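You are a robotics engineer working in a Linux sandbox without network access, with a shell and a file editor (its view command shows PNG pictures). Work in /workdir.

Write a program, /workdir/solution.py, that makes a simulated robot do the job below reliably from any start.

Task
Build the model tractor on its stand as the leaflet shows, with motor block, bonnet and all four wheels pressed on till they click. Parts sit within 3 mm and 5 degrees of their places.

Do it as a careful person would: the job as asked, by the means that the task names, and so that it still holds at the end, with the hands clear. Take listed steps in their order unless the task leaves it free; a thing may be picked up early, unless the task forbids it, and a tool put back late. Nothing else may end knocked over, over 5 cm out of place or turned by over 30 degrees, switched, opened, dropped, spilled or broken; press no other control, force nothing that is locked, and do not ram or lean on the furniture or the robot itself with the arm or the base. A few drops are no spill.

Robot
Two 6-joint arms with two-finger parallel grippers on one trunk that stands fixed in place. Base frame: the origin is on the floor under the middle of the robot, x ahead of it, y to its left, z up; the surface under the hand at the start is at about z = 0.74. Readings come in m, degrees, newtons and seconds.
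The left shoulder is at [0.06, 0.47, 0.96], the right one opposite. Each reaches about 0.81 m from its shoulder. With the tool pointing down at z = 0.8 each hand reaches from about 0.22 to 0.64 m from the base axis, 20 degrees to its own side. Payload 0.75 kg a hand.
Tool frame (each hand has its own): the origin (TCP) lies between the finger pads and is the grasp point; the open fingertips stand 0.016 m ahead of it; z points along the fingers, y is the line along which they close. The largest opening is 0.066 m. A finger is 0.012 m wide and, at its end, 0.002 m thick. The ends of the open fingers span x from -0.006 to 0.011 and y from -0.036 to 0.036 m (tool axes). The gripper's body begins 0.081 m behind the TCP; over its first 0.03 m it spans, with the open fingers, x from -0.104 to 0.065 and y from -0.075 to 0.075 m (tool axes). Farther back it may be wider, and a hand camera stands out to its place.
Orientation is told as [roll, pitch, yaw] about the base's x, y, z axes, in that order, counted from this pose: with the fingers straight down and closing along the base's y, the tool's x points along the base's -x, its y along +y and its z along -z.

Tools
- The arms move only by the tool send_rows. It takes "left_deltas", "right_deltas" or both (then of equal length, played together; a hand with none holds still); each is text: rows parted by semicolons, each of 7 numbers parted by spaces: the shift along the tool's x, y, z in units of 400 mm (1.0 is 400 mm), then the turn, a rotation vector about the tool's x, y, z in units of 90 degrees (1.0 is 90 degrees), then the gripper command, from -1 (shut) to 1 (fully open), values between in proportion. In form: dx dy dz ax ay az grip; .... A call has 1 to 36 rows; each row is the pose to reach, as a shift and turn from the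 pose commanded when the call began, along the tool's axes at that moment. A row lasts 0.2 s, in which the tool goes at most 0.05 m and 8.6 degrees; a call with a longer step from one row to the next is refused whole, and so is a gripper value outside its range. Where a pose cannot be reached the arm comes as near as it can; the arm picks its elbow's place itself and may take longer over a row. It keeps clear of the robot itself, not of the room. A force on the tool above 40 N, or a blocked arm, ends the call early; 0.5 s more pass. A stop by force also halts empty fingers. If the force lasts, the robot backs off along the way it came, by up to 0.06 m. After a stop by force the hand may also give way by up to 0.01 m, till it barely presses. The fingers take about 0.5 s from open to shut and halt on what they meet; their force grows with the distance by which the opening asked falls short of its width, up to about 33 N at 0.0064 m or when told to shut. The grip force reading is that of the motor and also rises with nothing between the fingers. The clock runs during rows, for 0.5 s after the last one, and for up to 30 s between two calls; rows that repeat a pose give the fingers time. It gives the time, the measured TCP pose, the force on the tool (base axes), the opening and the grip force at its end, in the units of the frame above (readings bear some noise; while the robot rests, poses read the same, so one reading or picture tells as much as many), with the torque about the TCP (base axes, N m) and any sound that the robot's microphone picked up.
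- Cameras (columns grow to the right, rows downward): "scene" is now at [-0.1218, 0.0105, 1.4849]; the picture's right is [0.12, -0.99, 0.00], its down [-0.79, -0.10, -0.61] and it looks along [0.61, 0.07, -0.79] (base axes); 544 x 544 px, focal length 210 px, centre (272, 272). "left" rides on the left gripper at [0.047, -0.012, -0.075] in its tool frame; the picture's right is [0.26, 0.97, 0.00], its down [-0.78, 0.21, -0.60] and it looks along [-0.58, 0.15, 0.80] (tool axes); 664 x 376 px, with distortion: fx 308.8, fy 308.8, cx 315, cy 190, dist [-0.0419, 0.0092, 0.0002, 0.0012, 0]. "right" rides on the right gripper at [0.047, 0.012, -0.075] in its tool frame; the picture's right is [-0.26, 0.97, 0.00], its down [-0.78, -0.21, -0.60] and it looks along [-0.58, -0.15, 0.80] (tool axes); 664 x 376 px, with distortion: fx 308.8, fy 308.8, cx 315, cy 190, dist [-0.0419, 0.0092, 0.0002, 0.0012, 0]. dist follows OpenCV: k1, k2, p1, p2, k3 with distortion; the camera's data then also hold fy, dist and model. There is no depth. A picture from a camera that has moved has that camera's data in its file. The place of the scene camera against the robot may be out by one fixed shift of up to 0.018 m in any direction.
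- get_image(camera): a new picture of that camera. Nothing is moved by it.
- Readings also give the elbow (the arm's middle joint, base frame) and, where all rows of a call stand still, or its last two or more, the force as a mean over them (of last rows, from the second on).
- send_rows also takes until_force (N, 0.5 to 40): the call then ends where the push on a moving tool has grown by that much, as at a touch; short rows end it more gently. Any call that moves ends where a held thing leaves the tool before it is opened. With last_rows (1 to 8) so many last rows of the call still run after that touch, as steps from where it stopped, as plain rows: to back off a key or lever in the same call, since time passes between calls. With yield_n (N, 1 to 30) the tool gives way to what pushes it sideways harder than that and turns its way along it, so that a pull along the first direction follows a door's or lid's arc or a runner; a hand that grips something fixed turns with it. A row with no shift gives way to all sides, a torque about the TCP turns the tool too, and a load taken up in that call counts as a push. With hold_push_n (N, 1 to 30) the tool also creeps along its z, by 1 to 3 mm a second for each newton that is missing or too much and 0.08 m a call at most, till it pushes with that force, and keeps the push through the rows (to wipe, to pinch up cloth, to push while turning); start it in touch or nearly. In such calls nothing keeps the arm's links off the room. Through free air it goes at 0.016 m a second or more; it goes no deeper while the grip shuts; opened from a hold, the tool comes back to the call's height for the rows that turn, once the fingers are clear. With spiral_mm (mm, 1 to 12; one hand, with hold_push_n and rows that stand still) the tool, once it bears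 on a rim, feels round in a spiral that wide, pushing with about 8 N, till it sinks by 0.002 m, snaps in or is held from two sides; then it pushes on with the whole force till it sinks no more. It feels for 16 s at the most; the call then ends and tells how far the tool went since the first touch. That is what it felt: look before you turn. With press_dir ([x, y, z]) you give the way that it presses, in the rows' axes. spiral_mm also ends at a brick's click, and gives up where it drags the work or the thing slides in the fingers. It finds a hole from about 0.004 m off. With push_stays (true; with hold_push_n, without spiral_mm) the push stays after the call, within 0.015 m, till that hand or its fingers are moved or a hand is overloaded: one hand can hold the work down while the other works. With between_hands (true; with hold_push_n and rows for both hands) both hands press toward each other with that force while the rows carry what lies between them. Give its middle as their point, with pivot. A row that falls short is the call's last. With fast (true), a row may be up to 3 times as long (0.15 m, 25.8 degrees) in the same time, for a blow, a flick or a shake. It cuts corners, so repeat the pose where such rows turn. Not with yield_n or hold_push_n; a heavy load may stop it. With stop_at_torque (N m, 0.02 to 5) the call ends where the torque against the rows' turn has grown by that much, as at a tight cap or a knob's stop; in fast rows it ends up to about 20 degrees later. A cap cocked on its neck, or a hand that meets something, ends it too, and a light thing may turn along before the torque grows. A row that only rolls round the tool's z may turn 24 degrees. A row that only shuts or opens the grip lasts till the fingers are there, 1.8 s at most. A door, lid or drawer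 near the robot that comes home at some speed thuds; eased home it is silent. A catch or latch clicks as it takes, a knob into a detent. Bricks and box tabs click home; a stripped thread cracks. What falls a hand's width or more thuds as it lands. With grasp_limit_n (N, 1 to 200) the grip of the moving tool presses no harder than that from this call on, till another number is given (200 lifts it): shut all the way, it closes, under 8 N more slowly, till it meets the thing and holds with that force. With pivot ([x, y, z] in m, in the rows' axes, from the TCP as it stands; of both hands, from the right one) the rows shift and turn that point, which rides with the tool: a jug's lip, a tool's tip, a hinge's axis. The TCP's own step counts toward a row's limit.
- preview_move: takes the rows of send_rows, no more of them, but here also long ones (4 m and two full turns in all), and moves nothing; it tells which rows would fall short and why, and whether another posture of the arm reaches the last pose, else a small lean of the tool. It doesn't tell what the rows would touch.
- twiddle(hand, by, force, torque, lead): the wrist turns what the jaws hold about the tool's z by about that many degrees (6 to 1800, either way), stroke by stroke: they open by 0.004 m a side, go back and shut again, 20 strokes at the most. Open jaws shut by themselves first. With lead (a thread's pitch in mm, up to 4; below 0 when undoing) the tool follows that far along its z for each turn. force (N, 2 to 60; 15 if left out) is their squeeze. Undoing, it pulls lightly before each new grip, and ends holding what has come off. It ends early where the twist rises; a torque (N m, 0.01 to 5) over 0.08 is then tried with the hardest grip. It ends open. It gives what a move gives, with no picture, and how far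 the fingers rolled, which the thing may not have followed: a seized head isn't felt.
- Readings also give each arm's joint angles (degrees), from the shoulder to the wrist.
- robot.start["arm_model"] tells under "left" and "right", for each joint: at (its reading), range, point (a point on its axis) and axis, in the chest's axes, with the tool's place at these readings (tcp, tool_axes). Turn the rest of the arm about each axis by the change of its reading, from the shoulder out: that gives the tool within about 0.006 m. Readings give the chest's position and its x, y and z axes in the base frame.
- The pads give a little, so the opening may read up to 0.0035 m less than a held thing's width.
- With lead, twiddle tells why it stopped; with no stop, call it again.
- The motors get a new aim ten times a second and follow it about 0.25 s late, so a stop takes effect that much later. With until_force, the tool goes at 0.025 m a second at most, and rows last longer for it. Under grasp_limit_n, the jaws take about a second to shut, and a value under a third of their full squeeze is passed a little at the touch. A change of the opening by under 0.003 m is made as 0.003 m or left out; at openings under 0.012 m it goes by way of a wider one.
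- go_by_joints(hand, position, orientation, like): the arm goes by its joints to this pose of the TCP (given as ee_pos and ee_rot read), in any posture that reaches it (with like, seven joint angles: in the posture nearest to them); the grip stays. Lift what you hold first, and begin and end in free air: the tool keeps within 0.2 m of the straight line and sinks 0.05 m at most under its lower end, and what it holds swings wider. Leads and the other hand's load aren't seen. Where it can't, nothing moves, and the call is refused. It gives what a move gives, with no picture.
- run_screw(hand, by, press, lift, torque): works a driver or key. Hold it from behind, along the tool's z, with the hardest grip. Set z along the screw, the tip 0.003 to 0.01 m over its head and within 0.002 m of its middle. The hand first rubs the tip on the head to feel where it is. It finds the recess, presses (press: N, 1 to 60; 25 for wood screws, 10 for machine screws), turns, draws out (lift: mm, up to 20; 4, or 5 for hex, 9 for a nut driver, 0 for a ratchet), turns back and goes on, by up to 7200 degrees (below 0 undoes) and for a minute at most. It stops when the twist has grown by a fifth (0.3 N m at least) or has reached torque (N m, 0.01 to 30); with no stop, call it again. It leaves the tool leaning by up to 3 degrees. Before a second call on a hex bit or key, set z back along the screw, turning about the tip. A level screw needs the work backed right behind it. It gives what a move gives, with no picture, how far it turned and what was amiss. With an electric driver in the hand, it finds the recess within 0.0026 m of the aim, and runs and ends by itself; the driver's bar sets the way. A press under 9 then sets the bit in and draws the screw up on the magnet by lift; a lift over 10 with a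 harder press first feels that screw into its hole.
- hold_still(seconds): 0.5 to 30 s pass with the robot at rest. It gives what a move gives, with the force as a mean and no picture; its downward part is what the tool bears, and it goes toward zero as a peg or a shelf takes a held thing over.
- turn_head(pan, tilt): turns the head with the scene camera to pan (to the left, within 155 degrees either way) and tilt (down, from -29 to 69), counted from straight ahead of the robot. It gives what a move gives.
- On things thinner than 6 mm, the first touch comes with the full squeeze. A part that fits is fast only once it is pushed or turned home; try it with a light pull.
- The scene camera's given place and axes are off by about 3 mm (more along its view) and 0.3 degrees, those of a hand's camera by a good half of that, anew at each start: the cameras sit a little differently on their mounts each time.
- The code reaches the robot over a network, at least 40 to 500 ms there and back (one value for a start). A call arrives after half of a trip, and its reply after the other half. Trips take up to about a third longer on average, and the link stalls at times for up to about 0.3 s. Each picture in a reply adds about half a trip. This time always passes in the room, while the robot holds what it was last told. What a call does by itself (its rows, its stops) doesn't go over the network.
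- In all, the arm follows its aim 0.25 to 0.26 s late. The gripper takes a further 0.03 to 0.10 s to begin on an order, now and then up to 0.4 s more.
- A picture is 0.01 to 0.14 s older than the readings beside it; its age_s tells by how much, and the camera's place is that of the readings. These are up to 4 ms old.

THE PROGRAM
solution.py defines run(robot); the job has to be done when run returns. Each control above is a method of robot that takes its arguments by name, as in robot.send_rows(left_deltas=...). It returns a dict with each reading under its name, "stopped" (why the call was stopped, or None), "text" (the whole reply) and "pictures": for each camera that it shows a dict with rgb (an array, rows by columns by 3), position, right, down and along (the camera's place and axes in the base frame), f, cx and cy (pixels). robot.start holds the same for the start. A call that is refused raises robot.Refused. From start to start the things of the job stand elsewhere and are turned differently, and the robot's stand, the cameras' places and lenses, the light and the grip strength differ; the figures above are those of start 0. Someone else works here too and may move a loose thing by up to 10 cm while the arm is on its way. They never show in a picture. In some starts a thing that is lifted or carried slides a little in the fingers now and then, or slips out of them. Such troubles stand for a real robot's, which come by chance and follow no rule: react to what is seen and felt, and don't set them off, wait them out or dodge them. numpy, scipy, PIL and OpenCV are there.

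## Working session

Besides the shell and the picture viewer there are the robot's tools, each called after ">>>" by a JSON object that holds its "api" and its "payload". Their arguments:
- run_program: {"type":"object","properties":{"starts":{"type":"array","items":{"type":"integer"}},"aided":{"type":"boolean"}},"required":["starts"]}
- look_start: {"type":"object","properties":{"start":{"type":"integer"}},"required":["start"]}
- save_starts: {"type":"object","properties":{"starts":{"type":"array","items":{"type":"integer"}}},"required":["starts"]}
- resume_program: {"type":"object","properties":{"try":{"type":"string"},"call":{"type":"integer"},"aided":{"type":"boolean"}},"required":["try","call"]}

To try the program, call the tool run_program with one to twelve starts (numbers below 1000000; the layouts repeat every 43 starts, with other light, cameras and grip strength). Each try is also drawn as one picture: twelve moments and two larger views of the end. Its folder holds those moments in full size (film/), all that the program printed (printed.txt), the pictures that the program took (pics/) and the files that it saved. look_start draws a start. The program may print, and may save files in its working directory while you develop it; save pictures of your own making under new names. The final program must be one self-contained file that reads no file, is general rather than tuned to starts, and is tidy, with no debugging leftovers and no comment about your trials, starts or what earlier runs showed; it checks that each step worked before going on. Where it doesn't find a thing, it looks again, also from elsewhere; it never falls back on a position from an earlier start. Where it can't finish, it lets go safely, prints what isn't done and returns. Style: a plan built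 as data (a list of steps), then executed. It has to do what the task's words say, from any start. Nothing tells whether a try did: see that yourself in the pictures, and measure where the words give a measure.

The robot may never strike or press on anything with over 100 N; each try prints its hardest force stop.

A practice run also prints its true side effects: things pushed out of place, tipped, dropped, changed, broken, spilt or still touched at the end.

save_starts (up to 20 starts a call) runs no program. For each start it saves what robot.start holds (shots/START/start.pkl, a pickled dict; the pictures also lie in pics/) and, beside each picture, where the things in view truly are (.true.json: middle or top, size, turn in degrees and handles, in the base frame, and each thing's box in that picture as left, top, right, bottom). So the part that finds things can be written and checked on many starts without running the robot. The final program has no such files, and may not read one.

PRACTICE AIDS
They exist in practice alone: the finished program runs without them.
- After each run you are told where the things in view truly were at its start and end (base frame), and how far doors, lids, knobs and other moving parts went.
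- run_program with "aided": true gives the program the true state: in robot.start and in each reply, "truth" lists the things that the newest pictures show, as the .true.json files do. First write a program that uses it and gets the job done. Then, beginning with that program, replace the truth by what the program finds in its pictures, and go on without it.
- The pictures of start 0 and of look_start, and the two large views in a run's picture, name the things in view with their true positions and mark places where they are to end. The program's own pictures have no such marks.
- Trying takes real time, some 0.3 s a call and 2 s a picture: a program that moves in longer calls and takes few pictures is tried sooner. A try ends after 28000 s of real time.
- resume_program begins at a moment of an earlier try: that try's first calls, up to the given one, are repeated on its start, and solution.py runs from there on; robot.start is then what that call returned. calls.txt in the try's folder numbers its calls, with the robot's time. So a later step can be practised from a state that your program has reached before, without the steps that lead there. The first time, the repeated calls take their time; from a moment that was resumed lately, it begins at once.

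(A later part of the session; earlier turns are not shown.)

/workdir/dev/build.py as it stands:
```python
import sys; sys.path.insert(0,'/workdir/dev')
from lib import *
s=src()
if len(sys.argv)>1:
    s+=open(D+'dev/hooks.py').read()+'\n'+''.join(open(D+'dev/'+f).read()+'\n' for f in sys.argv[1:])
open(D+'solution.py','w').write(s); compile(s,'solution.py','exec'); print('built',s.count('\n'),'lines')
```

```bash
cd /workdir && cat src/h_search.py dev/hooks.py dev/hooks2.py dev/x2.py dev/lib.py dev/sh2.py dev/det.py
```

```text
# ---------------------------------------------------------------- finding the parts


def from_above(picture, height):
    """The pixel of each cell of the table at this height, and which cells the picture shows."""
    points = apply(inverse(picture.pose), np.dstack([CELLS, np.full(CELLS.shape[:2], height)]))
    pixels = picture.project(points)
    distance = np.linalg.norm(points, axis=2)
    shown = picture.shows(pixels, distance + 150) & (points[..., 2] > 0.6 * distance) & (distance < 450)
    shown &= picture.pose[2, 3] - height > 0.5 * distance
    return np.where(shown[..., None], pixels, 0).astype(np.float32), shown


def blurred(image, sigma):
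    return cv2.GaussianBlur(image.astype(np.float32), (0, 0), sigma)


def corner_strength(picture):
    """High where sharp edges of several directions lie close together, as on a part and not on a shadow or a rim."""
    field = edge_field(np.log(picture.rgb + 40), 0.2) * cv2.erode(np.isinf(picture.blocked).astype(np.float32), np.ones((7, 7)))[..., None]
    strength = np.linalg.norm(field, axis=2)
    return blurred(strength ** 2, 9) - np.linalg.norm(blurred(field * strength[..., None], 9), axis=2)


class Ground:
    """The table from above: where it is bare, where the boards lie, and where a part may be set down."""

    def __init__(self):
        self.seen, self.bare, self.wood, self.plain = np.zeros((4, *CELLS.shape[:2]), np.float32)

    def add(self, picture):
        pixels, shown = from_above(picture, (TABLE + BOARD) / 2)
        tones = picture.tones(picture.sample(pixels))
        bare, wood = (likeness(cv2.blur(tones, (2, 2)), COLOUR_NAMES.index(name)) > 0.12 for name in ('table', 'wood'))
        even = abs(tones[..., 0] - cv2.medianBlur(tones[..., 0], 5)) < 0.1
        for tally, cells in ((self.seen, True), (self.bare, bare), (self.wood, wood), (self.plain, (bare | wood) & even)):
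            tally += shown & cells

    def most(self, tally, share=0.5):
        return (tally > share * self.seen).astype(np.uint8)

    @property
    def front(self):
        """The x of the table's near edge."""
        share = (self.bare + self.wood).sum(1) / (self.seen.sum(1) + 30)
        return CELLS[np.argmax(np.convolve(share > 0.5, np.ones(5))[4:] == 5), 0, 0] + CELL

    @property
    def boards(self):
        """The cells that the boards cover, with their rims."""
        wood = cv2.morphologyEx(self.most(self.wood), cv2.MORPH_OPEN, np.ones((7, 7)))
        outlines = cv2.findContours(wood, cv2.RETR_EXTERNAL, cv2.CHAIN_APPROX_SIMPLE)[0]
        boards = np.zeros_like(wood)
        for outline in sorted(outlines, key=cv2.contourArea)[-2:]:
            cv2.fillConvexPoly(boards, np.rint(cv2.boxPoints(cv2.minAreaRect(outline))).astype(np.int32), 1)
        return cv2.dilate(boards, None) > 0

    def heights(self):
        """How low a hand may go over each cell. It stays high over the far corners, which are no part of the job."""
        boards = self.boards
        across = CELLS[0, boards.any(0), 1]
        outside = (CELLS[..., 1] > across.max(initial=300) + 20) | (CELLS[..., 1] < across.min(initial=-300) - 60)
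        return np.where(outside & (CELLS[..., 0] > self.front + 255), TABLE + 100, np.where(boards, BOARD, TABLE))

    def level_room(self):
        """For each cell, how far the plain ground of one height reaches round it."""
        plain = self.most(self.plain, 0.6) & (CELLS[..., 0] > self.front) & (self.heights() < TABLE + 50)
        boards = self.boards
        levels = (~boards, cv2.erode(boards.astype(np.uint8), np.ones((7, 7))))
        return sum(cv2.distanceTransform(plain & level, cv2.DIST_L2, 5) for level in levels) * CELL


def candidates(pictures, kind, front, count):
    """Places on the table where a small thing with the colours of this kind shows in all views, the likeliest first."""
    colour, corners, seen = np.zeros((3, *CELLS.shape[:2]), np.float32)
    for picture in pictures:
        pixels, shown = from_above(picture, BOARD + 8)
        shown &= CELLS[..., 0] > front
        colour[shown] += colour_evidence(picture.tones(picture.sample(pixels)[shown]))[:, kind.model.main_colour].clip(0)
        corners += np.sqrt(cv2.remap(corner_strength(picture), pixels, None, cv2.INTER_LINEAR).clip(0)) * shown
        seen += shown
    colour, corners = (blurred(tally / (seen + 0.3), 2.5) for tally in (colour, corners))
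    colour, corners = ((tally - blurred(tally, 12)).clip(0) for tally in (colour, corners))
    strength = corners * (colour + 0.05) * np.interp(CELLS[..., 0], front + np.array([370, 440]), (1, 0))
    peaks = np.argwhere((strength == cv2.dilate(strength, np.ones((15, 15)))) & (strength > 1e-4))
    return [np.r_[CELLS[tuple(peak)], BOARD + 8] for peak in sorted(peaks, key=lambda peak: -strength[tuple(peak)])[:count]]


def best_views(pictures, point, reach, count):
    """The pictures that show most of a ball round the point, from nearest."""
    ball = point + reach * unit(np.array(list(itertools.product((-1, 0, 1), (-1, 0, 1), (0, 1))), float))

    def worth(picture):
        seen = apply(inverse(picture.pose), ball)
        distance = np.linalg.norm(point - picture.pose[:3, 3])
        return (picture.shows(picture.project(seen), distance + 150) & (seen[:, 2] > 0)).mean() ** 3 * 250 / distance

    return [picture for picture in sorted(pictures, key=worth)[::-1][:count] if worth(picture) > 0.08]


@dataclass
class Sighting:
    """A pose that may explain some pictures, and the share of its edges that they show."""
    score: float
    pose: np.ndarray
    support: float = 0.0


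def ranked(sightings):
    return sorted(sightings, key=lambda sighting: -sighting.score)


class Search:
    """Seeks how a part of one kind lies near a point, in the two pictures that show that place best."""

    def __init__(self, pictures, kind, point):
        self.kind, self.model, self.point = kind, kind.model, point
        self.pictures = best_views(pictures, point, self.model.reach, 2)
        self.windows = [Window(picture, apply(inverse(picture.pose), point), 1.3 * self.model.reach + 25,
                               max(1.4, self.model.reach / 15)) for picture in self.pictures]

    def slid(self, where):
        """Slides a pose to its best place in each picture, and puts it where those lines of sight meet."""
        middle = apply(where, self.model.middle)
        lowest = apply(where, self.model.extremes)[:, 2].min()
        weight, pull, scores = np.outer(Z, Z) * 0.08, Z * 0.08 * (middle[2] - lowest + BOARD - 4), []
        for picture, window in zip(self.pictures, self.windows):
            score, in_camera = window.match(self.model, inverse(picture.pose) @ where)
            sight = picture.pose[:3, :3] @ unit(apply(in_camera, self.model.middle))
            across = np.eye(3) - np.outer(sight, sight)
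            weight, pull, scores = weight + across, pull + across @ picture.pose[:3, 3], scores + [score]
        return Sighting(np.mean(scores), moved(where, np.linalg.solve(weight, pull) - middle))

    def climbed(self, sighting):
        sighting = self.slid(sighting.pose)
        for degrees, axis in itertools.product((18, 11, 6), np.eye(3)):
            middle = shift(*apply(sighting.pose, self.model.middle))
            turned = [middle @ turn(axis, side * degrees) @ inverse(middle) @ sighting.pose for side in SIDES]
            sighting = ranked([sighting, *map(self.slid, turned)])[0]
        return sighting

    def polished(self, where):
        """Fits a pose to the edges, and tells how well it then explains the pictures."""
        model, (main, *rest) = self.model, self.pictures
        loose, slack = (adjoint(shift(*model.middle)) @ spread(*by) @ adjoint(shift(*model.middle)).T for by in ((5, 12), (1, 1)))
        where = main.pose @ fit_edges(main, model, inverse(main.pose) @ where, loose, (8, 6, 5, 4, 3), more_pictures=rest).in_camera
        fits = [fit_edges(picture, model, inverse(picture.pose) @ where, slack, (3, 2)) for picture in self.pictures]
        scores = [Window(picture, apply(fit.in_camera, model.middle), model.reach + 5, max(0.8, model.reach / 30))
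                  .match(model, fit.in_camera, slide=False)[0] for picture, fit in zip(self.pictures, fits)]
        support = sum(fit.support * fit.edges for fit in fits) / max(1, sum(fit.edges for fit in fits))
        upright = 1.1 if where[2, 2] > 0.85 else 1.0
        return Sighting(np.mean(scores) * (0.3 + support) * upright, where, support)

    def guesses(self, count):
        """The best few of the poses in which the part can rest, turned all ways."""
        turns = [turn(Z, yaw) @ lying for lying, _ in self.kind.rests for yaw in range(0, 360, 20)] if self.pictures else []
        tries = ranked(self.slid(self.kind.standing(turned, *self.point[:2], BOARD)) for turned in self.kind.unlike(turns, 10))
        distinct = self.kind.unlike([guess.pose for guess in tries], 35)[:count]
        return [guess for guess in tries if any(guess.pose is where for where in distinct)]

    def refined(self, guesses):
        climbs = ranked(map(self.climbed, guesses))
        return ranked(self.polished(guess.pose) for guess in climbs[:3] + guesses)[0]

    def right_way_round(self, sighting):
        """Compares all the ways in which the part could fill much the same space. The best comes first."""
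        for _ in range(3):
            ways = ranked([sighting] + [self.polished(sighting.pose @ flip) for flip in self.kind.flips])
            if ways[0].score < 1.05 * sighting.score:
                break
            sighting = ways[0]
        return ways


# ================================================================ dev hooks
import pickle, time, os, sys, traceback, copy
np.set_printoptions(precision=2, suppress=True, linewidth=170)
LOG = dict(calls=[], pics=[], fits=[], marks=[])
_out = open('dev.txt', 'w', buffering=1)
def say(*a):
    print('%5.0f #%d p%d' % (LOG.get('t', 0), len(LOG['calls']), len(LOG['pics']) - 1), *[np.round(x, 2) if isinstance(x, float) else x for x in a], file=_out)
class Proxy:
    def __init__(s, r): s.r = r; s.start = r.start; s.Refused = r.Refused; s.truth = {}
    def __getattr__(s, name):
        def call(**kw):
            rep = getattr(s.r, name)(**kw)
            LOG['calls'].append((name, kw, {k: v for k, v in rep.items() if k != 'pictures'}))
            LOG['t'] = rep.get('time_s', LOG.get('t', 0))
            if rep.get('truth') is not None: s.truth = rep['truth']
            extra = [l for l in rep['text'].split('\n') if l.strip() and not l.startswith(('left_', 'right_', 'left joints', 'right joints', 'chest', 'time_s', 'head pan'))]
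            if extra and name != 'get_image': say('   >>', ' | '.join(extra)[:400])
            if name == 'get_image': LOG['pics'].append(dict(pic=rep['pictures'][kw['camera']], cam=kw['camera'], truth=rep.get('truth'), call=len(LOG['calls']), fits=[]))
            return rep
        return call
_develop = Rig.develop
def develop(self, arm, picture):
    _develop(self, arm, picture)
    if LOG['pics']: LOG['pics'][-1].update(pose=picture.pose, white=picture.white, gap=arm.gap, mount=arm.camera.local, read=arm.read, tool=arm.pose)
    picture.number = len(LOG['pics']) - 1
    return picture
Rig.develop = develop
_absorb = Belief.absorb
def absorb(self, viewer, frame, fit):
    exp, cov, _ = self.relation(viewer, frame); name = frame.kind.name if hasattr(frame, 'kind') else 'fingers'
    c = shift(*frame.model.middle) if hasattr(frame, 'model') else np.eye(4)
    d = untwist(inverse(exp @ c) @ fit.in_camera @ c)
    _absorb(self, viewer, frame, fit)
    if not fit.edges: return
    LOG['pics'][-1]['fits'].append((name, fit.in_camera, fit.support)); LOG['pics'][-1]['pose2'] = viewer.pose
    say('  saw', viewer.parent.name[0], name, 'sup', fit.support, fit.edges, 'inno', d[:3].round(1), np.degrees(d[3:]).round(1))
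Belief.absorb = absorb
def guarded(fn):
    def run(robot):
        t = time.time(); c = time.process_time()
        try: fn(Proxy(robot))
        except Exception: say(traceback.format_exc()); print(traceback.format_exc()[-300:])
        finally:
            pickle.dump(LOG, open('log.pkl', 'wb')); say('real', time.time() - t, 'cpu', time.process_time() - c)
    return run
NAMES={'grey motor block':MOTOR,'radiator grille':GRILLE,'dash and fuel tank':DASH,'teal bonnet':BONNET,'rear tractor wheel':REAR_WHEEL,'front tractor wheel':FRONT_WHEEL,'front ballast':BALLAST,'brown tractor seat':SEAT,'mudguard':MUDGUARD,'roll bar':ROLL_BAR,'steering wheel':STEERING_WHEEL,'air cleaner':AIR_CLEANER,'exhaust stack':EXHAUST,'tractor chassis on its stand':CHASSIS}
def brief(x):
    if isinstance(x,Thing): return f'{x.kind.name}@{x.middle.round()} tilt{angle(x.pose[:3,2],Z):.0f} yaw{heading(x.pose):.0f}'
    if isinstance(x,Arm): return x.name
    if isinstance(x,Hold): return f'Hold({x.cost:.0f} {x.arm.name} w{x.width} tcp{x.tool[:3,3].round()} z{x.tool[:3,2].round(2)} x{x.tool[:3,0].round(1)} inpart z{(inverse(x.where)@x.tool)[:3,2].round(1)} y{(inverse(x.where)@x.tool)[:3,1].round(1)} p{(inverse(x.where)@x.tool)[:3,3].round()})' if x.arm else 'NOHOLD'
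    if isinstance(x,(bool,np.bool_,float,int,str)): return str(x)
    if isinstance(x,tuple): return ','.join(map(brief,x))
    return ''
def traced(cls,name,before=True):
    f=getattr(cls,name)
    def g(self,*a,**k):
        t=time.process_time()
        if before: say('>',name,*[brief(x) for x in a])
        try: r=f(self,*a,**k)
        except Trouble as e: say('!',name,e); raise
        say('<',name,brief(r),*[brief(x) for x in a if isinstance(x,Thing)],'cpu%.1f'%(time.process_time()-t)); return r
    setattr(cls,name,g)
for n in('pick','put','insert','inspect','survey'): traced(Builder,n)
for n in('spot',): traced(Builder,n,False)
for n in('pick','stop'): traced(Planner,n,False)
traced(Builder,'planner',False)
_measure=Bench.measure
def measure(self,arm,picture,thing,*a,**k):
    LOG['pics'][picture.number].setdefault('tried',[]).append((thing.kind.name,inverse(arm.camera.pose)@thing.pose,[(p.kind.name,p.place) for p in self.parts if p.fitted] if thing is self.chassis else []))
    r=_measure(self,arm,picture,thing,*a,**k)
    if not r: say('  NOT SEEN',arm.name,thing.kind.name)
    return r
Bench.measure=measure
_attach=Builder.attach
def attach(self,part,place): part.place=place; _attach(self,part,place)
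Builder.attach=attach
_approach=Builder.approach
def approach(self,arm,goal,back,point,tol,tries=3):
    n=len(LOG['calls']); r=_approach(self,arm,goal,back,point,tol,tries); say('  approach',r,len(LOG['calls'])-n,apply(arm.pose,point)-apply(goal,point)); return r
Builder.approach=approach
_grip=Rig.grip
def grip(self,arm,o): _grip(self,arm,o); say('  grip',o,'gap',arm.gap,self.reply[arm.name+'_finger_force'])
Rig.grip=grip
def truth_of(robot,kind): return [(np.array(t['centre'])*1000,t.get('yaw'),t.get('tilt')) for t in robot.truth if NAMES.get(t['name']) is kind]
def push_home(self,arm,part,tool_at,offset):
    k=part.kind
    def tell(h): o=offset(); say('  push',h,o[:3,3],np.degrees(log_rot(o)).round(1),'F',arm.force,'gap',arm.gap)
    tell('start')
    for h in [k.travel-1,k.travel-4,0,-2]+([-5,-8,-11] if k.clicks else []):
        st=self.move(arm,[tool_at(h)],2.0); tell(h)
        if st or 'click' in self.rig.reply['text'].lower(): break
    self.watch_fitting(arm,part); tell('seen')
    if k.clicks: self.move(arm,[tool_at(-1)],3.0)
Builder.push_home=push_home
def move_stand(b):
    c=b.chassis; boards=b.ground.boards; lane=~boards[cell_of(np.array([b.ground.front+150,0]))[0]]&(abs(CELLS[0,:,1])<220)
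    ys=CELLS[0,lane,1]; y=ys.mean(); say('lane',ys.min(),ys.max(),'front',b.ground.front)
    yaw=180 if abs(heading(c.pose))>90 else 0
    goal=shift(b.ground.front+108,y,TABLE)@turn(Z,yaw)
    pl=b.planner(c,[goal],lambda:[]); hold=pl.cheapest_pick(c.pose,pl.finish); say(brief(hold))
    b.pick(c,hold); say('F',hold.arm.force); b.put(c,replace(hold,where=goal))
    w=shift(*c.pose[:2,3],TABLE)@turn(Z,heading(c.pose)); c.restart(None,w,spread((4,4,.4),(.05,.05,2)),w)
    for arm in b.arms:
        b.park(b.rig.other(arm))
        for d in(dict(),dict(azimuth=arm.side*40,lean=25)): b.measure(arm,b.look(arm,c.middle,200,**d),c,spans=(14,10,8,5,3,2,2))
@guarded
def run(robot):
    b=Builder(robot,[s.kind for s in PLAN for _ in s.places])
    for arm in b.arms: b.calibrate(arm)
    b.survey()
    move_stand(b)
    for step in PLAN[:4]:
        part=next(p for p in b.parts if p.kind is step.kind)
        hold=b.fetch(part,step.places[0]); place=b.insert(part,hold)
        for arm in (hold.arm,b.rig.other(hold.arm)):
            pic=b.rig.picture(arm); b.watch_chassis(arm,pic,part); b.measure(arm,pic,part,others=[b.chassis])
        o=inverse(place)@part.local; say('RESULT',part.kind.name,o[:3,3],np.degrees(log_rot(o)),truth_of(robot,part.kind),truth_of(robot,CHASSIS))
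        b.attach(part,step.places[0])
        if o[2,3]>3: break
    for arm in b.arms: b.park(arm)
import pickle,sys,os,time,json,glob,types
D='/workdir/'
def src(*pre):
    return ''.join(open(f).read() for f in sorted(glob.glob(D+'src/*.py')) if os.path.basename(f)[0] in pre or not pre)
sys.path.insert(0,D+'dev')
from sheet import sheet,lab
def loadlog(run): return pickle.load(open(glob.glob(D+f'runs/{run}*/log.pkl')[0],'rb'))
import sys; sys.path.insert(0,'/workdir/dev')
from lib import *
import numpy as np
L=loadlog(sys.argv[1])['pics']; idx=eval(sys.argv[2])
sheet([lab((255*(L[i]['pic']['rgb'][::-1,::-1,::-1]/255)**.75).astype(np.uint8),i) for i in idx if i<len(L)],int(sys.argv[3]),int(sys.argv[4]))
import sys; sys.path.insert(0,'/workdir/dev')
from lib import *
exec(src()); np.set_printoptions(precision=1,suppress=True,linewidth=170)
NAMES={'grey motor block':MOTOR,'radiator grille':GRILLE,'dash and fuel tank':DASH,'teal bonnet':BONNET,'rear tractor wheel':REAR_WHEEL,'front tractor wheel':FRONT_WHEEL,'front ballast':BALLAST,'brown tractor seat':SEAT,'mudguard':MUDGUARD,'roll bar':ROLL_BAR,'steering wheel':STEERING_WHEEL,'air cleaner':AIR_CLEANER,'exhaust stack':EXHAUST}
def mk(p):
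    P=Picture(p['pic']); P.pose=p.get('pose2',p['pose']); P.white=p['white']; P.block(finger_model(round(p['gap'],1)),P.pose@inverse(p['mount'])); P.truth=p['truth']; return P
def crop(P,model,where,label='',size=220,draw=True,others=()):
    u=P.pixels_of(apply(where,model.middle)); r=model.reach*1.25*P.focal/np.linalg.norm(apply(where,model.middle)-P.pose[:3,3])*1.1
    k=2*r/size; M=np.array([[-k,0,u[0]+r],[0,-k,u[1]+r]])
    im=cv2.warpAffine(P.rgb[...,::-1].astype(np.uint8).copy(),M,(size,size),flags=cv2.INTER_CUBIC|cv2.WARP_INVERSE_MAP)
    if draw:
        e=visible_edges(P,model,inverse(P.pose)@where,others,spacing=max(.7,4*k))
        for q in P.pixels_of(apply(where,e.points)): cv2.circle(im,tuple(np.rint((u+r-q)/k*8).astype(int).tolist()),7,(255,0,255),-1,cv2.LINE_AA,3)
    cv2.putText(im,label,(2,13),0,.45,(0,0,0),3); cv2.putText(im,label,(2,13),0,.45,(0,255,255),1); return im
def versus(P,kind,where):
    c=apply(where,kind.model.middle); ts=[t for t in P.truth if NAMES.get(t['name']) is kind]
    if not ts: return 'no truth'
    t=min(ts,key=lambda t:np.linalg.norm(np.array(t['centre'])*1000-c))
    return f"d {c-np.array(t['centre'])*1000} tilt {angle(where[:3,2],Z):.0f}/{t.get('tilt',0):.0f} dyaw {wrap(heading(where)+90-t.get('yaw',0)):.0f}"
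```

```bash
cd /workdir && python3 dev/build.py hooks2.py x2.py
```

```text
built 2017 lines
```

>>> {"api": "run_program", "payload": {"starts": [2,4], "aided": true}}

```text
start 2: the program ran to its end; ended at 143 s after 64 calls; force stops 1, the hardest at 40 N; side effects: tractor stand is still touched; picture: runs/010_start2/film.png
truly, at the start (base frame, m): tractor chassis on its stand middle [0.468, -0.015, 0.784], turned -90.0 degrees; radiator grille middle [0.417, 0.139, 0.764], turned 150.0 degrees; dash and fuel tank middle [0.389, 0.267, 0.771], turned 162.0 degrees; steering wheel middle [0.487, -0.192, 0.757], turned 178.0 degrees; exhaust stack middle [0.634, -0.143, 0.764], turned 113.0 degrees; air cleaner middle [0.443, -0.265, 0.76], turned -90.0 degrees; brown tractor seat middle [0.524, 0.272, 0.766], turned -112.0 degrees; roll bar middle [0.353, -0.182, 0.789], turned -90.0 degrees; front ballast middle [0.391, 0.191, 0.758], turned 35.0 degrees; mudguard middle [0.343, 0.141, 0.766], turned -80.0 degrees; mudguard middle [0.312, -0.229, 0.766], turned 163.0 degrees; grey motor block middle [0.597, 0.29, 0.763], turned 62.0 degrees; teal bonnet middle [0.595, -0.251, 0.76], turned -164.0 degrees; rear tractor wheel middle [0.478, 0.322, 0.791], turned 0.0 degrees; front tractor wheel middle [0.373, 0.326, 0.773], turned -2.0 degrees; rear tractor wheel middle [0.463, -0.361, 0.791], turned 3.0 degrees
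truly, at the end (base frame, m): tractor chassis on its stand middle [0.416, -0.037, 0.784], turned -96.0 degrees; radiator grille middle [0.417, 0.139, 0.764], turned 150.0 degrees; dash and fuel tank middle [0.389, 0.267, 0.771], turned 162.0 degrees; steering wheel middle [0.487, -0.192, 0.757], turned 178.0 degrees; exhaust stack middle [0.634, -0.143, 0.764], turned 113.0 degrees; air cleaner middle [0.443, -0.265, 0.76], turned -90.0 degrees; brown tractor seat middle [0.524, 0.272, 0.766], turned -112.0 degrees; roll bar middle [0.353, -0.182, 0.789], turned -90.0 degrees; front ballast middle [0.391, 0.191, 0.758], turned 35.0 degrees; mudguard middle [0.343, 0.141, 0.766], turned -80.0 degrees; mudguard middle [0.312, -0.229, 0.766], turned 163.0 degrees; grey motor block middle [0.597, 0.29, 0.763], turned 62.0 degrees; teal bonnet middle [0.595, -0.251, 0.76], turned -164.0 degrees; rear tractor wheel middle [0.478, 0.322, 0.791], turned 0.0 degrees; front tractor wheel middle [0.373, 0.326, 0.773], turned -2.0 degrees; rear tractor wheel middle [0.463, -0.361, 0.791], turned 3.0 degrees
 in put
    self.travel(arm, moved(hold.where @ inverse(part.local), Z * 25))
    ~~~~~~~~~~~^^^^^^^^^^^^^^^^^^^^^^^^^^^^^^^^^^^^^^^^^^^^^^^^^^^^^^
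  File "solution.py", line 1534, in travel
    raise Trouble('the hand met something on its way')
<run_path>.Trouble: the hand met something on its way

start 4: the program ran to its end; ended at 386 s after 174 calls; force stops 0; side effects: tractor grille is still touched; picture: runs/010_start4/film.png
truly, at the start (base frame, m): tractor chassis on its stand middle [0.502, 0.037, 0.784], turned -113.0 degrees; radiator grille middle [0.524, 0.185, 0.764], turned 114.0 degrees; dash and fuel tank middle [0.464, 0.341, 0.771], turned -169.0 degrees; steering wheel middle [0.503, -0.132, 0.757], turned -90.0 degrees; exhaust stack middle [0.678, -0.178, 0.764], turned -114.0 degrees; air cleaner middle [0.55, -0.142, 0.76], turned -15.0 degrees; brown tractor seat middle [0.348, 0.274, 0.766], turned -11.0 degrees; roll bar middle [0.403, -0.132, 0.789], turned -90.0 degrees; front ballast middle [0.474, 0.176, 0.758], turned -16.0 degrees; mudguard middle [0.548, 0.265, 0.766], turned 108.0 degrees; mudguard middle [0.372, -0.239, 0.766], turned 163.0 degrees; grey motor block middle [0.602, 0.325, 0.763], turned 99.0 degrees; teal bonnet middle [0.623, -0.247, 0.76], turned -172.0 degrees; rear tractor wheel middle [0.508, 0.381, 0.791], turned -1.0 degrees; front tractor wheel middle [0.402, 0.381, 0.773], turned -1.0 degrees; rear tractor wheel middle [0.513, -0.311, 0.791], turned 5.0 degrees
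truly, at the end (base frame, m): tractor chassis on its stand middle [0.405, 0.039, 0.784], turned -91.0 degrees; radiator grille middle [0.522, 0.186, 0.791], turned 114.0 degrees; dash and fuel tank middle [0.464, 0.341, 0.771], turned -169.0 degrees; steering wheel middle [0.503, -0.132, 0.757], turned -90.0 degrees; exhaust stack middle [0.678, -0.178, 0.764], turned -114.0 degrees; air cleaner middle [0.55, -0.142, 0.76], turned -15.0 degrees; brown tractor seat middle [0.348, 0.274, 0.766], turned -11.0 degrees; roll bar middle [0.403, -0.132, 0.789], turned -90.0 degrees; front ballast middle [0.474, 0.176, 0.758], turned -16.0 degrees; mudguard middle [0.548, 0.265, 0.766], turned 108.0 degrees; mudguard middle [0.372, -0.239, 0.766], turned 163.0 degrees; grey motor block middle [0.382, 0.04, 0.826], turned -90.0 degrees; teal bonnet middle [0.623, -0.247, 0.76], turned -172.0 degrees; rear tractor wheel middle [0.508, 0.38, 0.791], turned 0.0 degrees; front tractor wheel middle [0.403, 0.381, 0.773], turned -1.0 degrees; rear tractor wheel middle [0.513, -0.311, 0.791], turned 5.0 degrees
^^^^^^
  File "solution.py", line 1954, in g
    try: r=f(self,*a,**k)
           ~^^^^^^^^^^^^^
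  File "solution.py", line 1738, in pick
    raise Trouble(f'the fingers did not close on the {part.kind.name} as they should')
<run_path>.Trouble: the fingers did not close on the grille as they should
```

```bash
cd /workdir && cut -c1-260 runs/010_start4/dev.txt | grep -v "saw . fingers" | tail -n +12 | head -150
```

```text
   45 #22 p9   saw r chassis sup 0.33 894 inno [ 3.4 -0.6  0.9] [-0.1 -0.4  0.3]
   51 #24 p10   saw r chassis sup 0.39 810 inno [-3.1  1.1  0.6] [ 0.2  0.3 -0.3]
   55 #26 p11   saw r chassis sup 0.38 869 inno [-0.5  0.9  1.4] [ 0.1  0.1 -0. ]
   55 #26 p11 > survey
   94 #55 p25 < spot True rear wheel@[ 515. -310.  791.] tilt90 yaw-0 cpu4.1
   94 #55 p25 < spot True rear wheel@[511. 381. 789.] tilt90 yaw178 cpu3.5
   94 #55 p25 < spot True front wheel@[405. 380. 773.] tilt88 yaw178 cpu4.3
   94 #55 p25 < spot True front wheel@[ 410. -306.  773.] tilt91 yaw-179 cpu3.5
   94 #55 p25 < spot True bonnet@[ 625. -247.  751.] tilt177 yaw-81 cpu21.4
   94 #55 p25 < spot True mudguard@[551. 266. 767.] tilt3 yaw18 cpu4.7
   94 #55 p25 < spot True mudguard@[ 375. -241.  766.] tilt1 yaw75 cpu7.0
   94 #55 p25 < spot True dash@[468. 340. 769.] tilt0 yaw102 cpu27.1
   94 #55 p25 < spot True ballast@[478. 174. 758.] tilt2 yaw75 cpu3.5
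   94 #55 p25 < spot True air cleaner@[ 553. -143.  759.] tilt1 yaw-28 cpu2.6
   94 #55 p25 < spot True seat@[353. 271. 762.] tilt1 yaw-100 cpu3.8
   94 #55 p25 < spot True motor block@[606. 326. 763.] tilt89 yaw-167 cpu5.1
   94 #55 p25 < spot True roll bar@[ 405. -133.  788.] tilt0 yaw-1 cpu2.8
   94 #55 p25 < spot True steering wheel@[ 505. -133.  758.] tilt1 yaw1 cpu3.1
   94 #55 p25 < spot True grille@[529. 184. 763.] tilt0 yaw24 cpu23.3
   94 #55 p25 < spot True exhaust@[ 682. -179.  764.] tilt1 yaw-0 cpu10.1
   94 #55 p25 < survey  cpu133.4
   94 #55 p25 lane -81.0 153.0 front 301.0
   94 #55 p25 < planner  chassis@[507.  35. 784.] tilt0 yaw157 cpu4.2
   94 #55 p25 Hold(4 left w26 tcp[494.  40. 809.] z[ 0.24 -0.1  -0.97] x[ 0.9 -0.4  0.3] inpart z[-0.3  0.  -1. ] y[-0.  1.  0.] p[13.  0. 69.])
   94 #55 p25 > pick chassis@[507.  35. 784.] tilt0 yaw157 Hold(4 left w26 tcp[494.  40. 809.] z[ 0.24 -0.1  -0.97] x[ 0.9 -0.4  0.3] inpart z[-0.3  0.  -1. ] y[-0.  1.  0.] p[13.  0. 69.])
  130 #57 p26   saw l chassis sup 0.41 682 inno [1.3 0.2 0.1] [ 0.4 -0.  -0.2]
  137 #60 p26   approach True 3 [0.23 0.63 0.91]
  140 #62 p26   grip 0 gap 25.8 27.6
  142 #64 p27   saw l chassis sup 0.34 681 inno [-0.4  0.4  0.2] [ 0.8  2.9 -0.2]
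  142 #64 p27 < pick  chassis@[498.  43. 785.] tilt0 yaw157 cpu0.7
  142 #64 p27 F [ -1.5   1.7 -21.1]
  142 #64 p27 > put chassis@[498.  43. 785.] tilt0 yaw157 Hold(4 left w26 tcp[494.  40. 809.] z[ 0.24 -0.1  -0.97] x[ 0.9 -0.4  0.3] inpart z[-0.2  0.1 -1. ] y[ 0.4  0.9 -0. ] p[-85.  -4.  69.])
  145 #66 p28   NOT SEEN left chassis
  145 #66 p28   saw l chassis sup 0.33 674 inno [-3.9  0.3 -0.2] [2.5 1.8 0.2]
  151 #68 p28   approach True 2 [-1.56 -0.57 -0.98]
  154 #70 p28   grip 34 gap 34.6 0.9
  156 #71 p28 < put  chassis@[409.  36. 787.] tilt0 yaw180 cpu1.6
  157 #72 p28   grip 66.0 gap 66.0 0.1
  162 #74 p29   saw l chassis sup 0.33 866 inno [-0.2  0.4  0.3] [ 0.1 -0.1 -0.4]
  166 #76 p30   saw l chassis sup 0.38 865 inno [-0.   1.2  0.5] [ 0.2  0.  -0.1]
  173 #79 p31   saw r chassis sup 0.4 831 inno [ 1.  -1.2 -0.2] [-0.2 -0.2  0.2]
  177 #81 p32   saw r chassis sup 0.36 846 inno [-1.8  1.2  0.1] [ 0.2  0.2 -0.3]
  177 #81 p32 > inspect motor block@[606. 326. 763.] tilt89 yaw-167
  188 #86 p34   saw l motor block sup 0.43 278 inno [0.1 0.  0.1] [-0.2  0.1 -0.2]
  188 #86 p34 < inspect True motor block@[604. 325. 764.] tilt89 yaw-167 cpu6.8
  188 #86 p34 < planner  motor block@[604. 325. 764.] tilt89 yaw-167 cpu3.0
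  188 #86 p34 < pick Hold(177 left w30 tcp[601. 321. 771.] z[ 0.02  0.02 -1.  ] x[1.  0.2 0. ] inpart z[ 0. -1. -0.] y[-0. -0. -1.] p[ 3.  9. 15.]) cpu5.1
  188 #86 p34 > pick motor block@[604. 325. 764.] tilt89 yaw-167 Hold(177 left w30 tcp[601. 321. 771.] z[ 0.02  0.02 -1.  ] x[1.  0.2 0. ] inpart z[ 0. -1. -0.] y[-0. -0. -1.] p[ 3.  9. 15.])
  208 #88 p35   saw l motor block sup 0.36 348 inno [0.4 1.7 0.1] [ 0.  -0.3  0.4]
  215 #91 p35   approach False 3 [-2.92  0.39 -3.  ]
  218 #93 p35   grip 0 gap 29.4 27.5
  220 #95 p36   saw l motor block sup 0.29 428 inno [-0.5  0.4  0.1] [ 0.4 -0.2  0.1]
  220 #95 p36 < pick  motor block@[603. 325. 792.] tilt89 yaw-167 cpu0.5
  220 #95 p36 < stop Hold(177 left w30 tcp[437. 253. 770.] z[ 0.    0.01 -1.  ] x[0.9 0.3 0. ] inpart z[-0. -1.  0.] y[-0. -0. -1.] p[ 3.  9. 15.]) cpu0.0
  220 #95 p36 > put motor block@[603. 325. 792.] tilt89 yaw-167 Hold(177 left w30 tcp[437. 253. 770.] z[ 0.    0.01 -1.  ] x[0.9 0.3 0. ] inpart z[-0. -1.  0.] y[-0. -0. -1.] p[ 3.  9. 15.])
  224 #97 p37   saw l motor block sup 0.31 426 inno [0.  0.1 0. ] [-0.  -0.   0.2]
  228 #99 p37   approach True 2 [1.25 0.12 0.62]
  231 #101 p37   grip 38 gap 38.4 0.0
  233 #102 p37 < put  motor block@[441. 258. 765.] tilt90 yaw-160 cpu0.4
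  233 #102 p37 > inspect motor block@[441. 258. 765.] tilt90 yaw-160
  234 #103 p37   grip 66.0 gap 66.0 0.1
  244 #107 p39   saw l motor block sup 0.44 254 inno [0.3 0.2 0.2] [-0.3 -0.3  0.4]
  244 #107 p39 < inspect True motor block@[442. 258. 763.] tilt89 yaw-159 cpu4.8
  244 #107 p39 < planner  motor block@[442. 258. 763.] tilt89 yaw-159 cpu1.0
  244 #107 p39 < pick Hold(124 left w30 tcp[436. 251. 768.] z[ 0.48  0.19 -0.86] x[0.8 0.3 0.5] inpart z[-0.5 -0.9 -0. ] y[-0. -0. -1.] p[ 7.  7. 15.]) cpu5.4
  244 #107 p39 > pick motor block@[442. 258. 763.] tilt89 yaw-159 Hold(124 left w30 tcp[436. 251. 768.] z[ 0.48  0.19 -0.86] x[0.8 0.3 0.5] inpart z[-0.5 -0.9 -0. ] y[-0. -0. -1.] p[ 7.  7. 15.])
  259 #109 p40   saw l motor block sup 0.34 334 inno [ 0.9  0.9 -0.1] [ 0.3 -0.3 -0.3]
  263 #111 p40   approach True 2 [-0.8   0.18  0.15]
  266 #113 p40   grip 0 gap 29.4 27.8
  268 #115 p41   saw l motor block sup 0.33 442 inno [0.  0.8 0.2] [ 0.8 -0.2  1.5]
  268 #115 p41 < pick  motor block@[441. 257. 795.] tilt90 yaw-160 cpu0.5
  268 #115 p41 < stop Hold(114 left w30 tcp[434. 260. 784.] z[ 0.74  0.41 -0.52] x[-0.5 -0.3 -0.9] inpart z[-0.5 -0.9  0. ] y[-0. -0. -1.] p[ 6.  5. 15.]) cpu0.1
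  268 #115 p41 > put motor block@[441. 257. 795.] tilt90 yaw-160 Hold(114 left w30 tcp[434. 260. 784.] z[ 0.74  0.41 -0.52] x[-0.5 -0.3 -0.9] inpart z[-0.5 -0.9  0. ] y[-0. -0. -1.] p[ 6.  5. 15.])
  275 #117 p42   NOT SEEN left motor block
  275 #117 p42   NOT SEEN left motor block
  278 #118 p42   approach True 1 [-1.08 -1.24 -0.03]
  281 #120 p42   grip 38 gap 38.4 0.1
  282 #121 p42 < put  motor block@[439. 256. 778.] tilt90 yaw-27 cpu1.6
  282 #121 p42 > inspect motor block@[439. 256. 778.] tilt90 yaw-27
  284 #122 p42   grip 66.0 gap 66.0 0.0
  291 #126 p44   saw l motor block sup 0.45 161 inno [ 0.   0.2 -0.5] [ 0.1 -0.4  0.3]
  291 #126 p44 < inspect True motor block@[440. 257. 778.] tilt90 yaw-108 cpu6.7
  291 #126 p44 < planner  motor block@[440. 257. 778.] tilt90 yaw-108 cpu1.7
  291 #126 p44 < pick Hold(27 left w27 tcp[444. 253. 786.] z[-0.26  0.43 -0.86] x[-0.5  0.7  0.5] inpart z[-0.9  0.  -0.5] y[ 0. -1.  0.] p[ 9. -0. 24.]) cpu0.0
  291 #126 p44 > pick motor block@[440. 257. 778.] tilt90 yaw-108 Hold(27 left w27 tcp[444. 253. 786.] z[-0.26  0.43 -0.86] x[-0.5  0.7  0.5] inpart z[-0.9  0.  -0.5] y[ 0. -1.  0.] p[ 9. -0. 24.])
  301 #128 p45   saw l motor block sup 0.33 190 inno [ 0.3 -0.2 -0.1] [1.1 0.1 0. ]
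  305 #130 p45   approach True 2 [ 0.85 -0.98  0.49]
  307 #132 p45   grip 0 gap 27.6 27.9
  309 #134 p46   saw l motor block sup 0.39 204 inno [-0.  -0.1 -0.6] [-0.1 -0.3  0.2]
  309 #134 p46 < pick  motor block@[440. 259. 805.] tilt90 yaw-112 cpu0.5
  309 #134 p46 > insert motor block@[440. 259. 805.] tilt90 yaw-112 Hold(22 left w27 tcp[379.  37. 830.] z[ 0.87 -0.01 -0.5 ] x[-0.5  0.  -0.9] inpart z[-0.9  0.  -0.5] y[-0. -1. -0.] p[ 9.  0. 24.])
  319 #137 p47   NOT SEEN left motor block
  319 #137 p47   saw l motor block sup 0.24 201 inno [0.1 0.3 0.3] [-0.2  0.7 -0.7]
  319 #137 p47   saw l chassis sup 0.42 305 inno [-0.1  1.1 -0.3] [ 0.   0.2 -0.1]
  319 #138 p48   saw r chassis sup 0.34 493 inno [ 0.5  0.6 -1.5] [ 0.1 -0.1  0. ]
  319 #138 p48   saw r motor block sup 0.31 38 inno [-0.2  0.1 -0.7] [ 0.1 -0.9 -0.2]
  325 #140 p48   approach False 2 [ 1.2  -2.35  2.97]
  325 #141 p49   NOT SEEN left motor block
  325 #141 p49   saw l motor block sup 0.2 227 inno [1.5 0.3 2.6] [-1.1 11.9  0. ]
  325 #141 p49   saw l chassis sup 0.36 263 inno [ 0.1  0.2 -0.1] [ 0.   0.1 -0. ]
  325 #142 p50   saw r chassis sup 0.36 425 inno [-0.2 -0.7  0. ] [-0.  0.  0.]
  325 #142 p50   NOT SEEN right motor block
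  337 #146 p50   approach False 4 [-0.08  0.53  1.27]
  337 #146 p50   push start [ 0.08 -0.53 12.27] [ 0.  -0.   0.1] F [-0.3 -1.3  2.3] gap 27.6
  338 #147 p50   push 7.0 [0.66 0.43 8.01] [-0.2  0.1 -0.3] F [-2.9  4.7  5.9] gap 27.6
  339 #148 p50   push 4.0 [0.56 0.49 7.8 ] [-0.5  0.3 -0.5] F [-6.1 10.7 10.6] gap 27.6
  341 #149 p50   push 0 [0.34 0.58 7.3 ] [-0.9  0.7 -0.9] F [-7.8 10.4 14.7] gap 27.6
  342 #150 p50   push -2 [0.23 0.57 7.19] [-1.1  0.9 -0.9] F [-8.3 12.6 16.8] gap 27.6
  343 #151 p50   push -5 [1.08 0.42 3.81] [-0.9  0.9 -0.5] F [-9.  13.1 16.1] gap 27.8
  344 #152 p50   push -8 [1.02 0.49 3.51] [-0.9  1.  -0.6] F [-13.1  17.9  20.7] gap 27.6
  345 #153 p50   push -11 [0.96 0.55 3.41] [-1.   1.1 -0.6] F [-13.2  16.1  22.8] gap 27.6
  345 #154 p51   NOT SEEN left motor block
  345 #154 p51   saw l motor block sup 0.21 229 inno [ 0.2 -0.5 -0.6] [ 0.7 -1.1  0.2]
  345 #154 p51   saw l chassis sup 0.32 269 inno [ 0.3 -0.1  0. ] [-0.1  0.1 -0.1]
  345 #155 p52   saw r chassis sup 0.37 424 inno [-0.  -0.4  0. ] [-0.   0.  -0.1]
  345 #155 p52   NOT SEEN right motor block
  345 #155 p52   push seen [1.18 0.42 2.76] [-0.1 -0.  -0.3] F [-13.2  16.1  22.8] gap 27.6
  350 #157 p52   grip 35 gap 34.6 0.0
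  351 #158 p52 < insert  motor block@[385.  36. 827.] tilt0 yaw179 cpu5.1
  351 #159 p53   saw l chassis sup 0.42 279 inno [ 0.2  0.7 -0.2] [ 0.1 -0.  -0.1]
  351 #159 p53   NOT SEEN left motor block
  351 #160 p54   saw r chassis sup 0.37 533 inno [ 0.1 -0.3 -0.1] [-0.  0.  0.]
  351 #160 p54   saw r motor block sup 0.31 93 inno [ 0.2  0.6 -0.9] [-0.4  0.6  0.4]
  351 #160 p54 RESULT motor block [1.24 0.65 1.94] [-0.63  0.68  0.07] [(array([382.,  40., 826.]), -90.0, 0)] [(array([405.,  39., 784.]), -91.0, 0)]
  351 #160 p54 > inspect grille@[529. 184. 763.] tilt0 yaw24
  357 #162 p54   grip 66.0 gap 65.6 0.0
  364 #166 p56   saw l grille sup 0.31 106 inno [-0.1  0.6 -0.8] [ 0.   0.4 -0.4]
  364 #166 p56 < inspect True grille@[526. 185. 764.] tilt1 yaw24 cpu6.1
  364 #166 p56 < planner  grille@[526. 185. 764.] tilt1 yaw24 cpu1.8
  364 #166 p56 < pick Hold(8 left w30 tcp[520. 182. 780.] z[ 0.01  0.   -1.  ] x[0.9 0.4 0. ] inpart z[-0.  0. -1.] y[ 0. -1.  0.] p[-6. -0. 31.]) cpu0.0
  364 #166 p56 > pick grille@[526. 185. 764.] tilt1 yaw24 Hold(8 left w30 tcp[520. 182. 780.] z[ 0.01  0.   -1.  ] x[0.9 0.4 0. ] inpart z[-0.  0. -1.] y[ 0. -1.  0.] p[-6. -0. 31.])
  375 #168 p57   saw l grille sup 0.35 163 inno [ 0.2 -0.1 -0.5] [0.  0.2 0.1]
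  380 #170 p57   approach True 2 [-0.09  0.49  0.6 ]
  383 #172 p57   grip 0 gap 40.8 26.7
  384 #173 p57   grip 38 gap 41.0 11.7
  386 #174 p57 ! pick the fingers did not close on the grille as they should
  386 #174 p57 Traceback (most recent call last):
  File "solution.py", line 1935, in run
    try: fn(Proxy(robot))
         ~~^^^^^^^^^^^^^^
  File "solution.py", line 2010, in run
    hold=b.fetch(part,step.places[0]); place=b.insert(part,hold)
  File "solution.py", line 1813, in fetch
    self.pick(part, hold)
    ~~~~~~~~~^^^^^^^^^^^^
  File "solution.py", line 1954, in g
    try: r=f(self,*a,**k)
           ~^^^^^^^^^^^^^
  File "solution.py", line 1738, in pick
    raise Trouble(f'the fingers did not close on the {part.kind.name} as they should')
```

View /workdir/runs/010_start4/film.png

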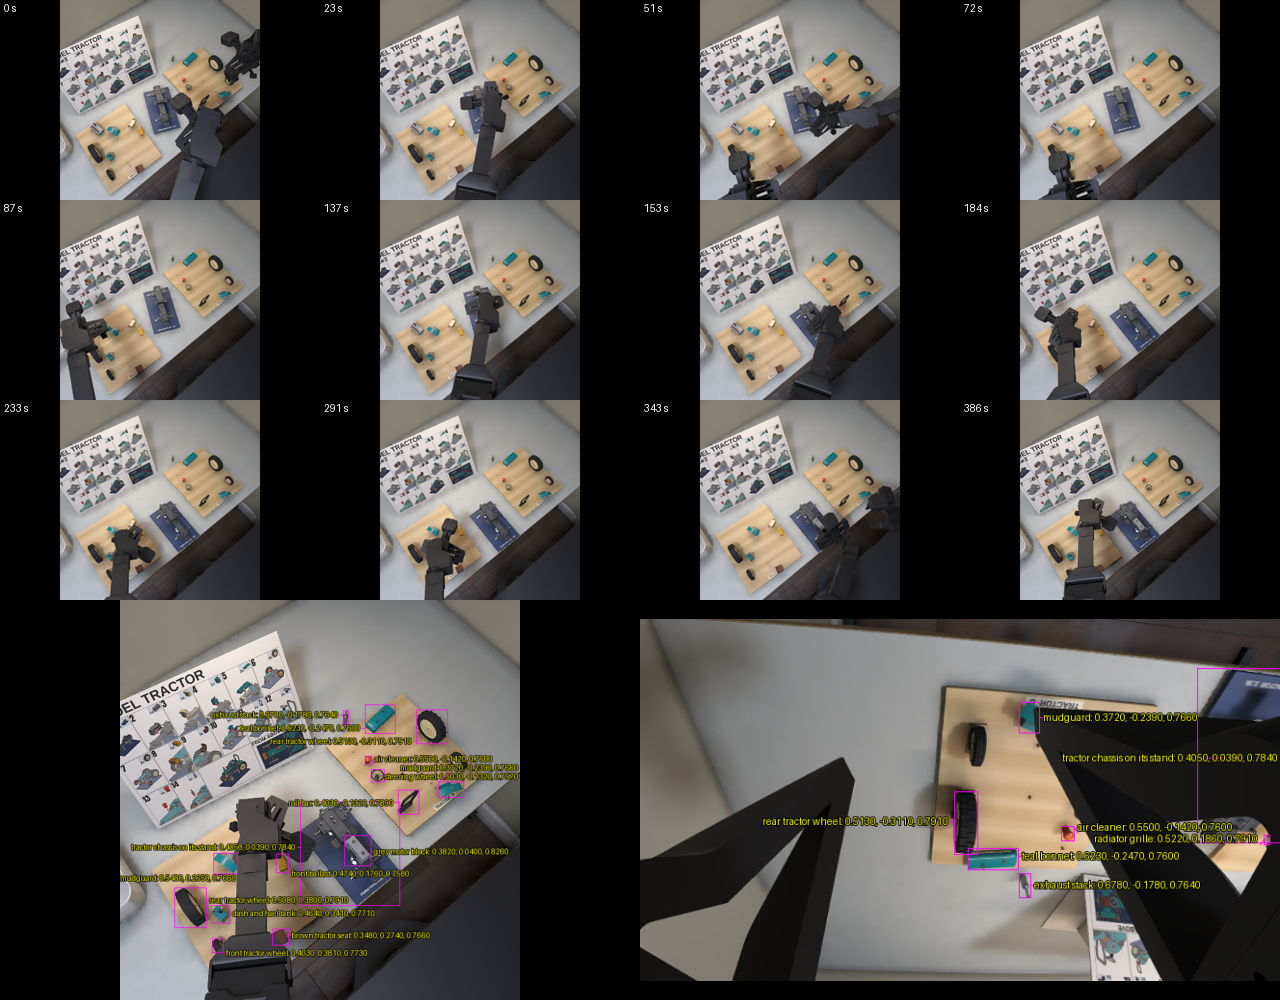

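```bash
cd /workdir && cut -c1-260 runs/010_start2/dev.txt | tail -n 45 | head -30
```

```text
   95 #55 p25 < spot True mudguard@[ 314. -232.  765.] tilt3 yaw73 cpu6.1
   95 #55 p25 < spot True dash@[395. 264. 771.] tilt0 yaw72 cpu24.1
   95 #55 p25 < spot True ballast@[397. 189. 756.] tilt1 yaw124 cpu14.7
   95 #55 p25 < spot True air cleaner@[ 444. -269.  762.] tilt1 yaw-8 cpu3.2
   95 #55 p25 < spot True seat@[531. 269. 765.] tilt4 yaw157 cpu3.9
   95 #55 p25 < spot True motor block@[603. 286. 765.] tilt91 yaw-169 cpu23.3
   95 #55 p25 < spot True roll bar@[ 357. -185.  787.] tilt1 yaw-1 cpu5.3
   95 #55 p25 < spot True steering wheel@[ 489. -198.  758.] tilt0 yaw0 cpu3.0
   95 #55 p25 < spot True grille@[422. 136. 763.] tilt3 yaw61 cpu19.6
   95 #55 p25 < spot True exhaust@[ 692. -257.  763.] tilt159 yaw-153 cpu8.9
   95 #55 p25 < survey  cpu174.6
   95 #55 p25 lane -138.0 219.0 front 256.0
   95 #55 p25 < planner  chassis@[472. -18. 784.] tilt0 yaw179 cpu4.3
   95 #55 p25 Hold(6 right w26 tcp[458. -18. 809.] z[ 0.26 -0.   -0.97] x[ 1.  -0.   0.3] inpart z[-0.3  0.  -1. ] y[ 0.  1. -0.] p[13. -0. 69.])
   95 #55 p25 > pick chassis@[472. -18. 784.] tilt0 yaw179 Hold(6 right w26 tcp[458. -18. 809.] z[ 0.26 -0.   -0.97] x[ 1.  -0.   0.3] inpart z[-0.3  0.  -1. ] y[ 0.  1. -0.] p[13. -0. 69.])
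  133 #58 p26   saw r chassis sup 0.41 695 inno [ 1.  -0.6  0.4] [-0.4  0.   0. ]
  136 #59 p26   approach True 1 [-0.21  0.62 -1.96]
  138 #61 p26   grip 0 gap 26.0 24.9
  140 #63 p27   saw r chassis sup 0.33 704 inno [-0.3  0.1  1. ] [-1.3  3.6 -0.1]
  140 #63 p27 < pick  chassis@[464. -27. 787.] tilt2 yaw179 cpu0.6
  140 #63 p27 F [  0.8   0.  -21.5]
  140 #63 p27 > put chassis@[464. -27. 787.] tilt2 yaw179 Hold(6 right w26 tcp[458. -18. 809.] z[ 0.26 -0.   -0.97] x[ 1.  -0.   0.3] inpart z[-0.3  0.  -1. ] y[ 0.  1. -0.] p[-94.  23.  69.])
  143 #64 p27    >> stops so far: 1, the hardest at 40 N | stopped in row 7 (right hand): the force on the tool passed its limit at 40 N (the readings are from after the stop); the commanded pose is now the measured one
  143 #64 p27 ! put the hand met something on its way
  143 #64 p27 Traceback (most recent call last):
  File "solution.py", line 1935, in run
    try: fn(Proxy(robot))
         ~~^^^^^^^^^^^^^^
  File "solution.py", line 2007, in run
    move_stand(b)
```

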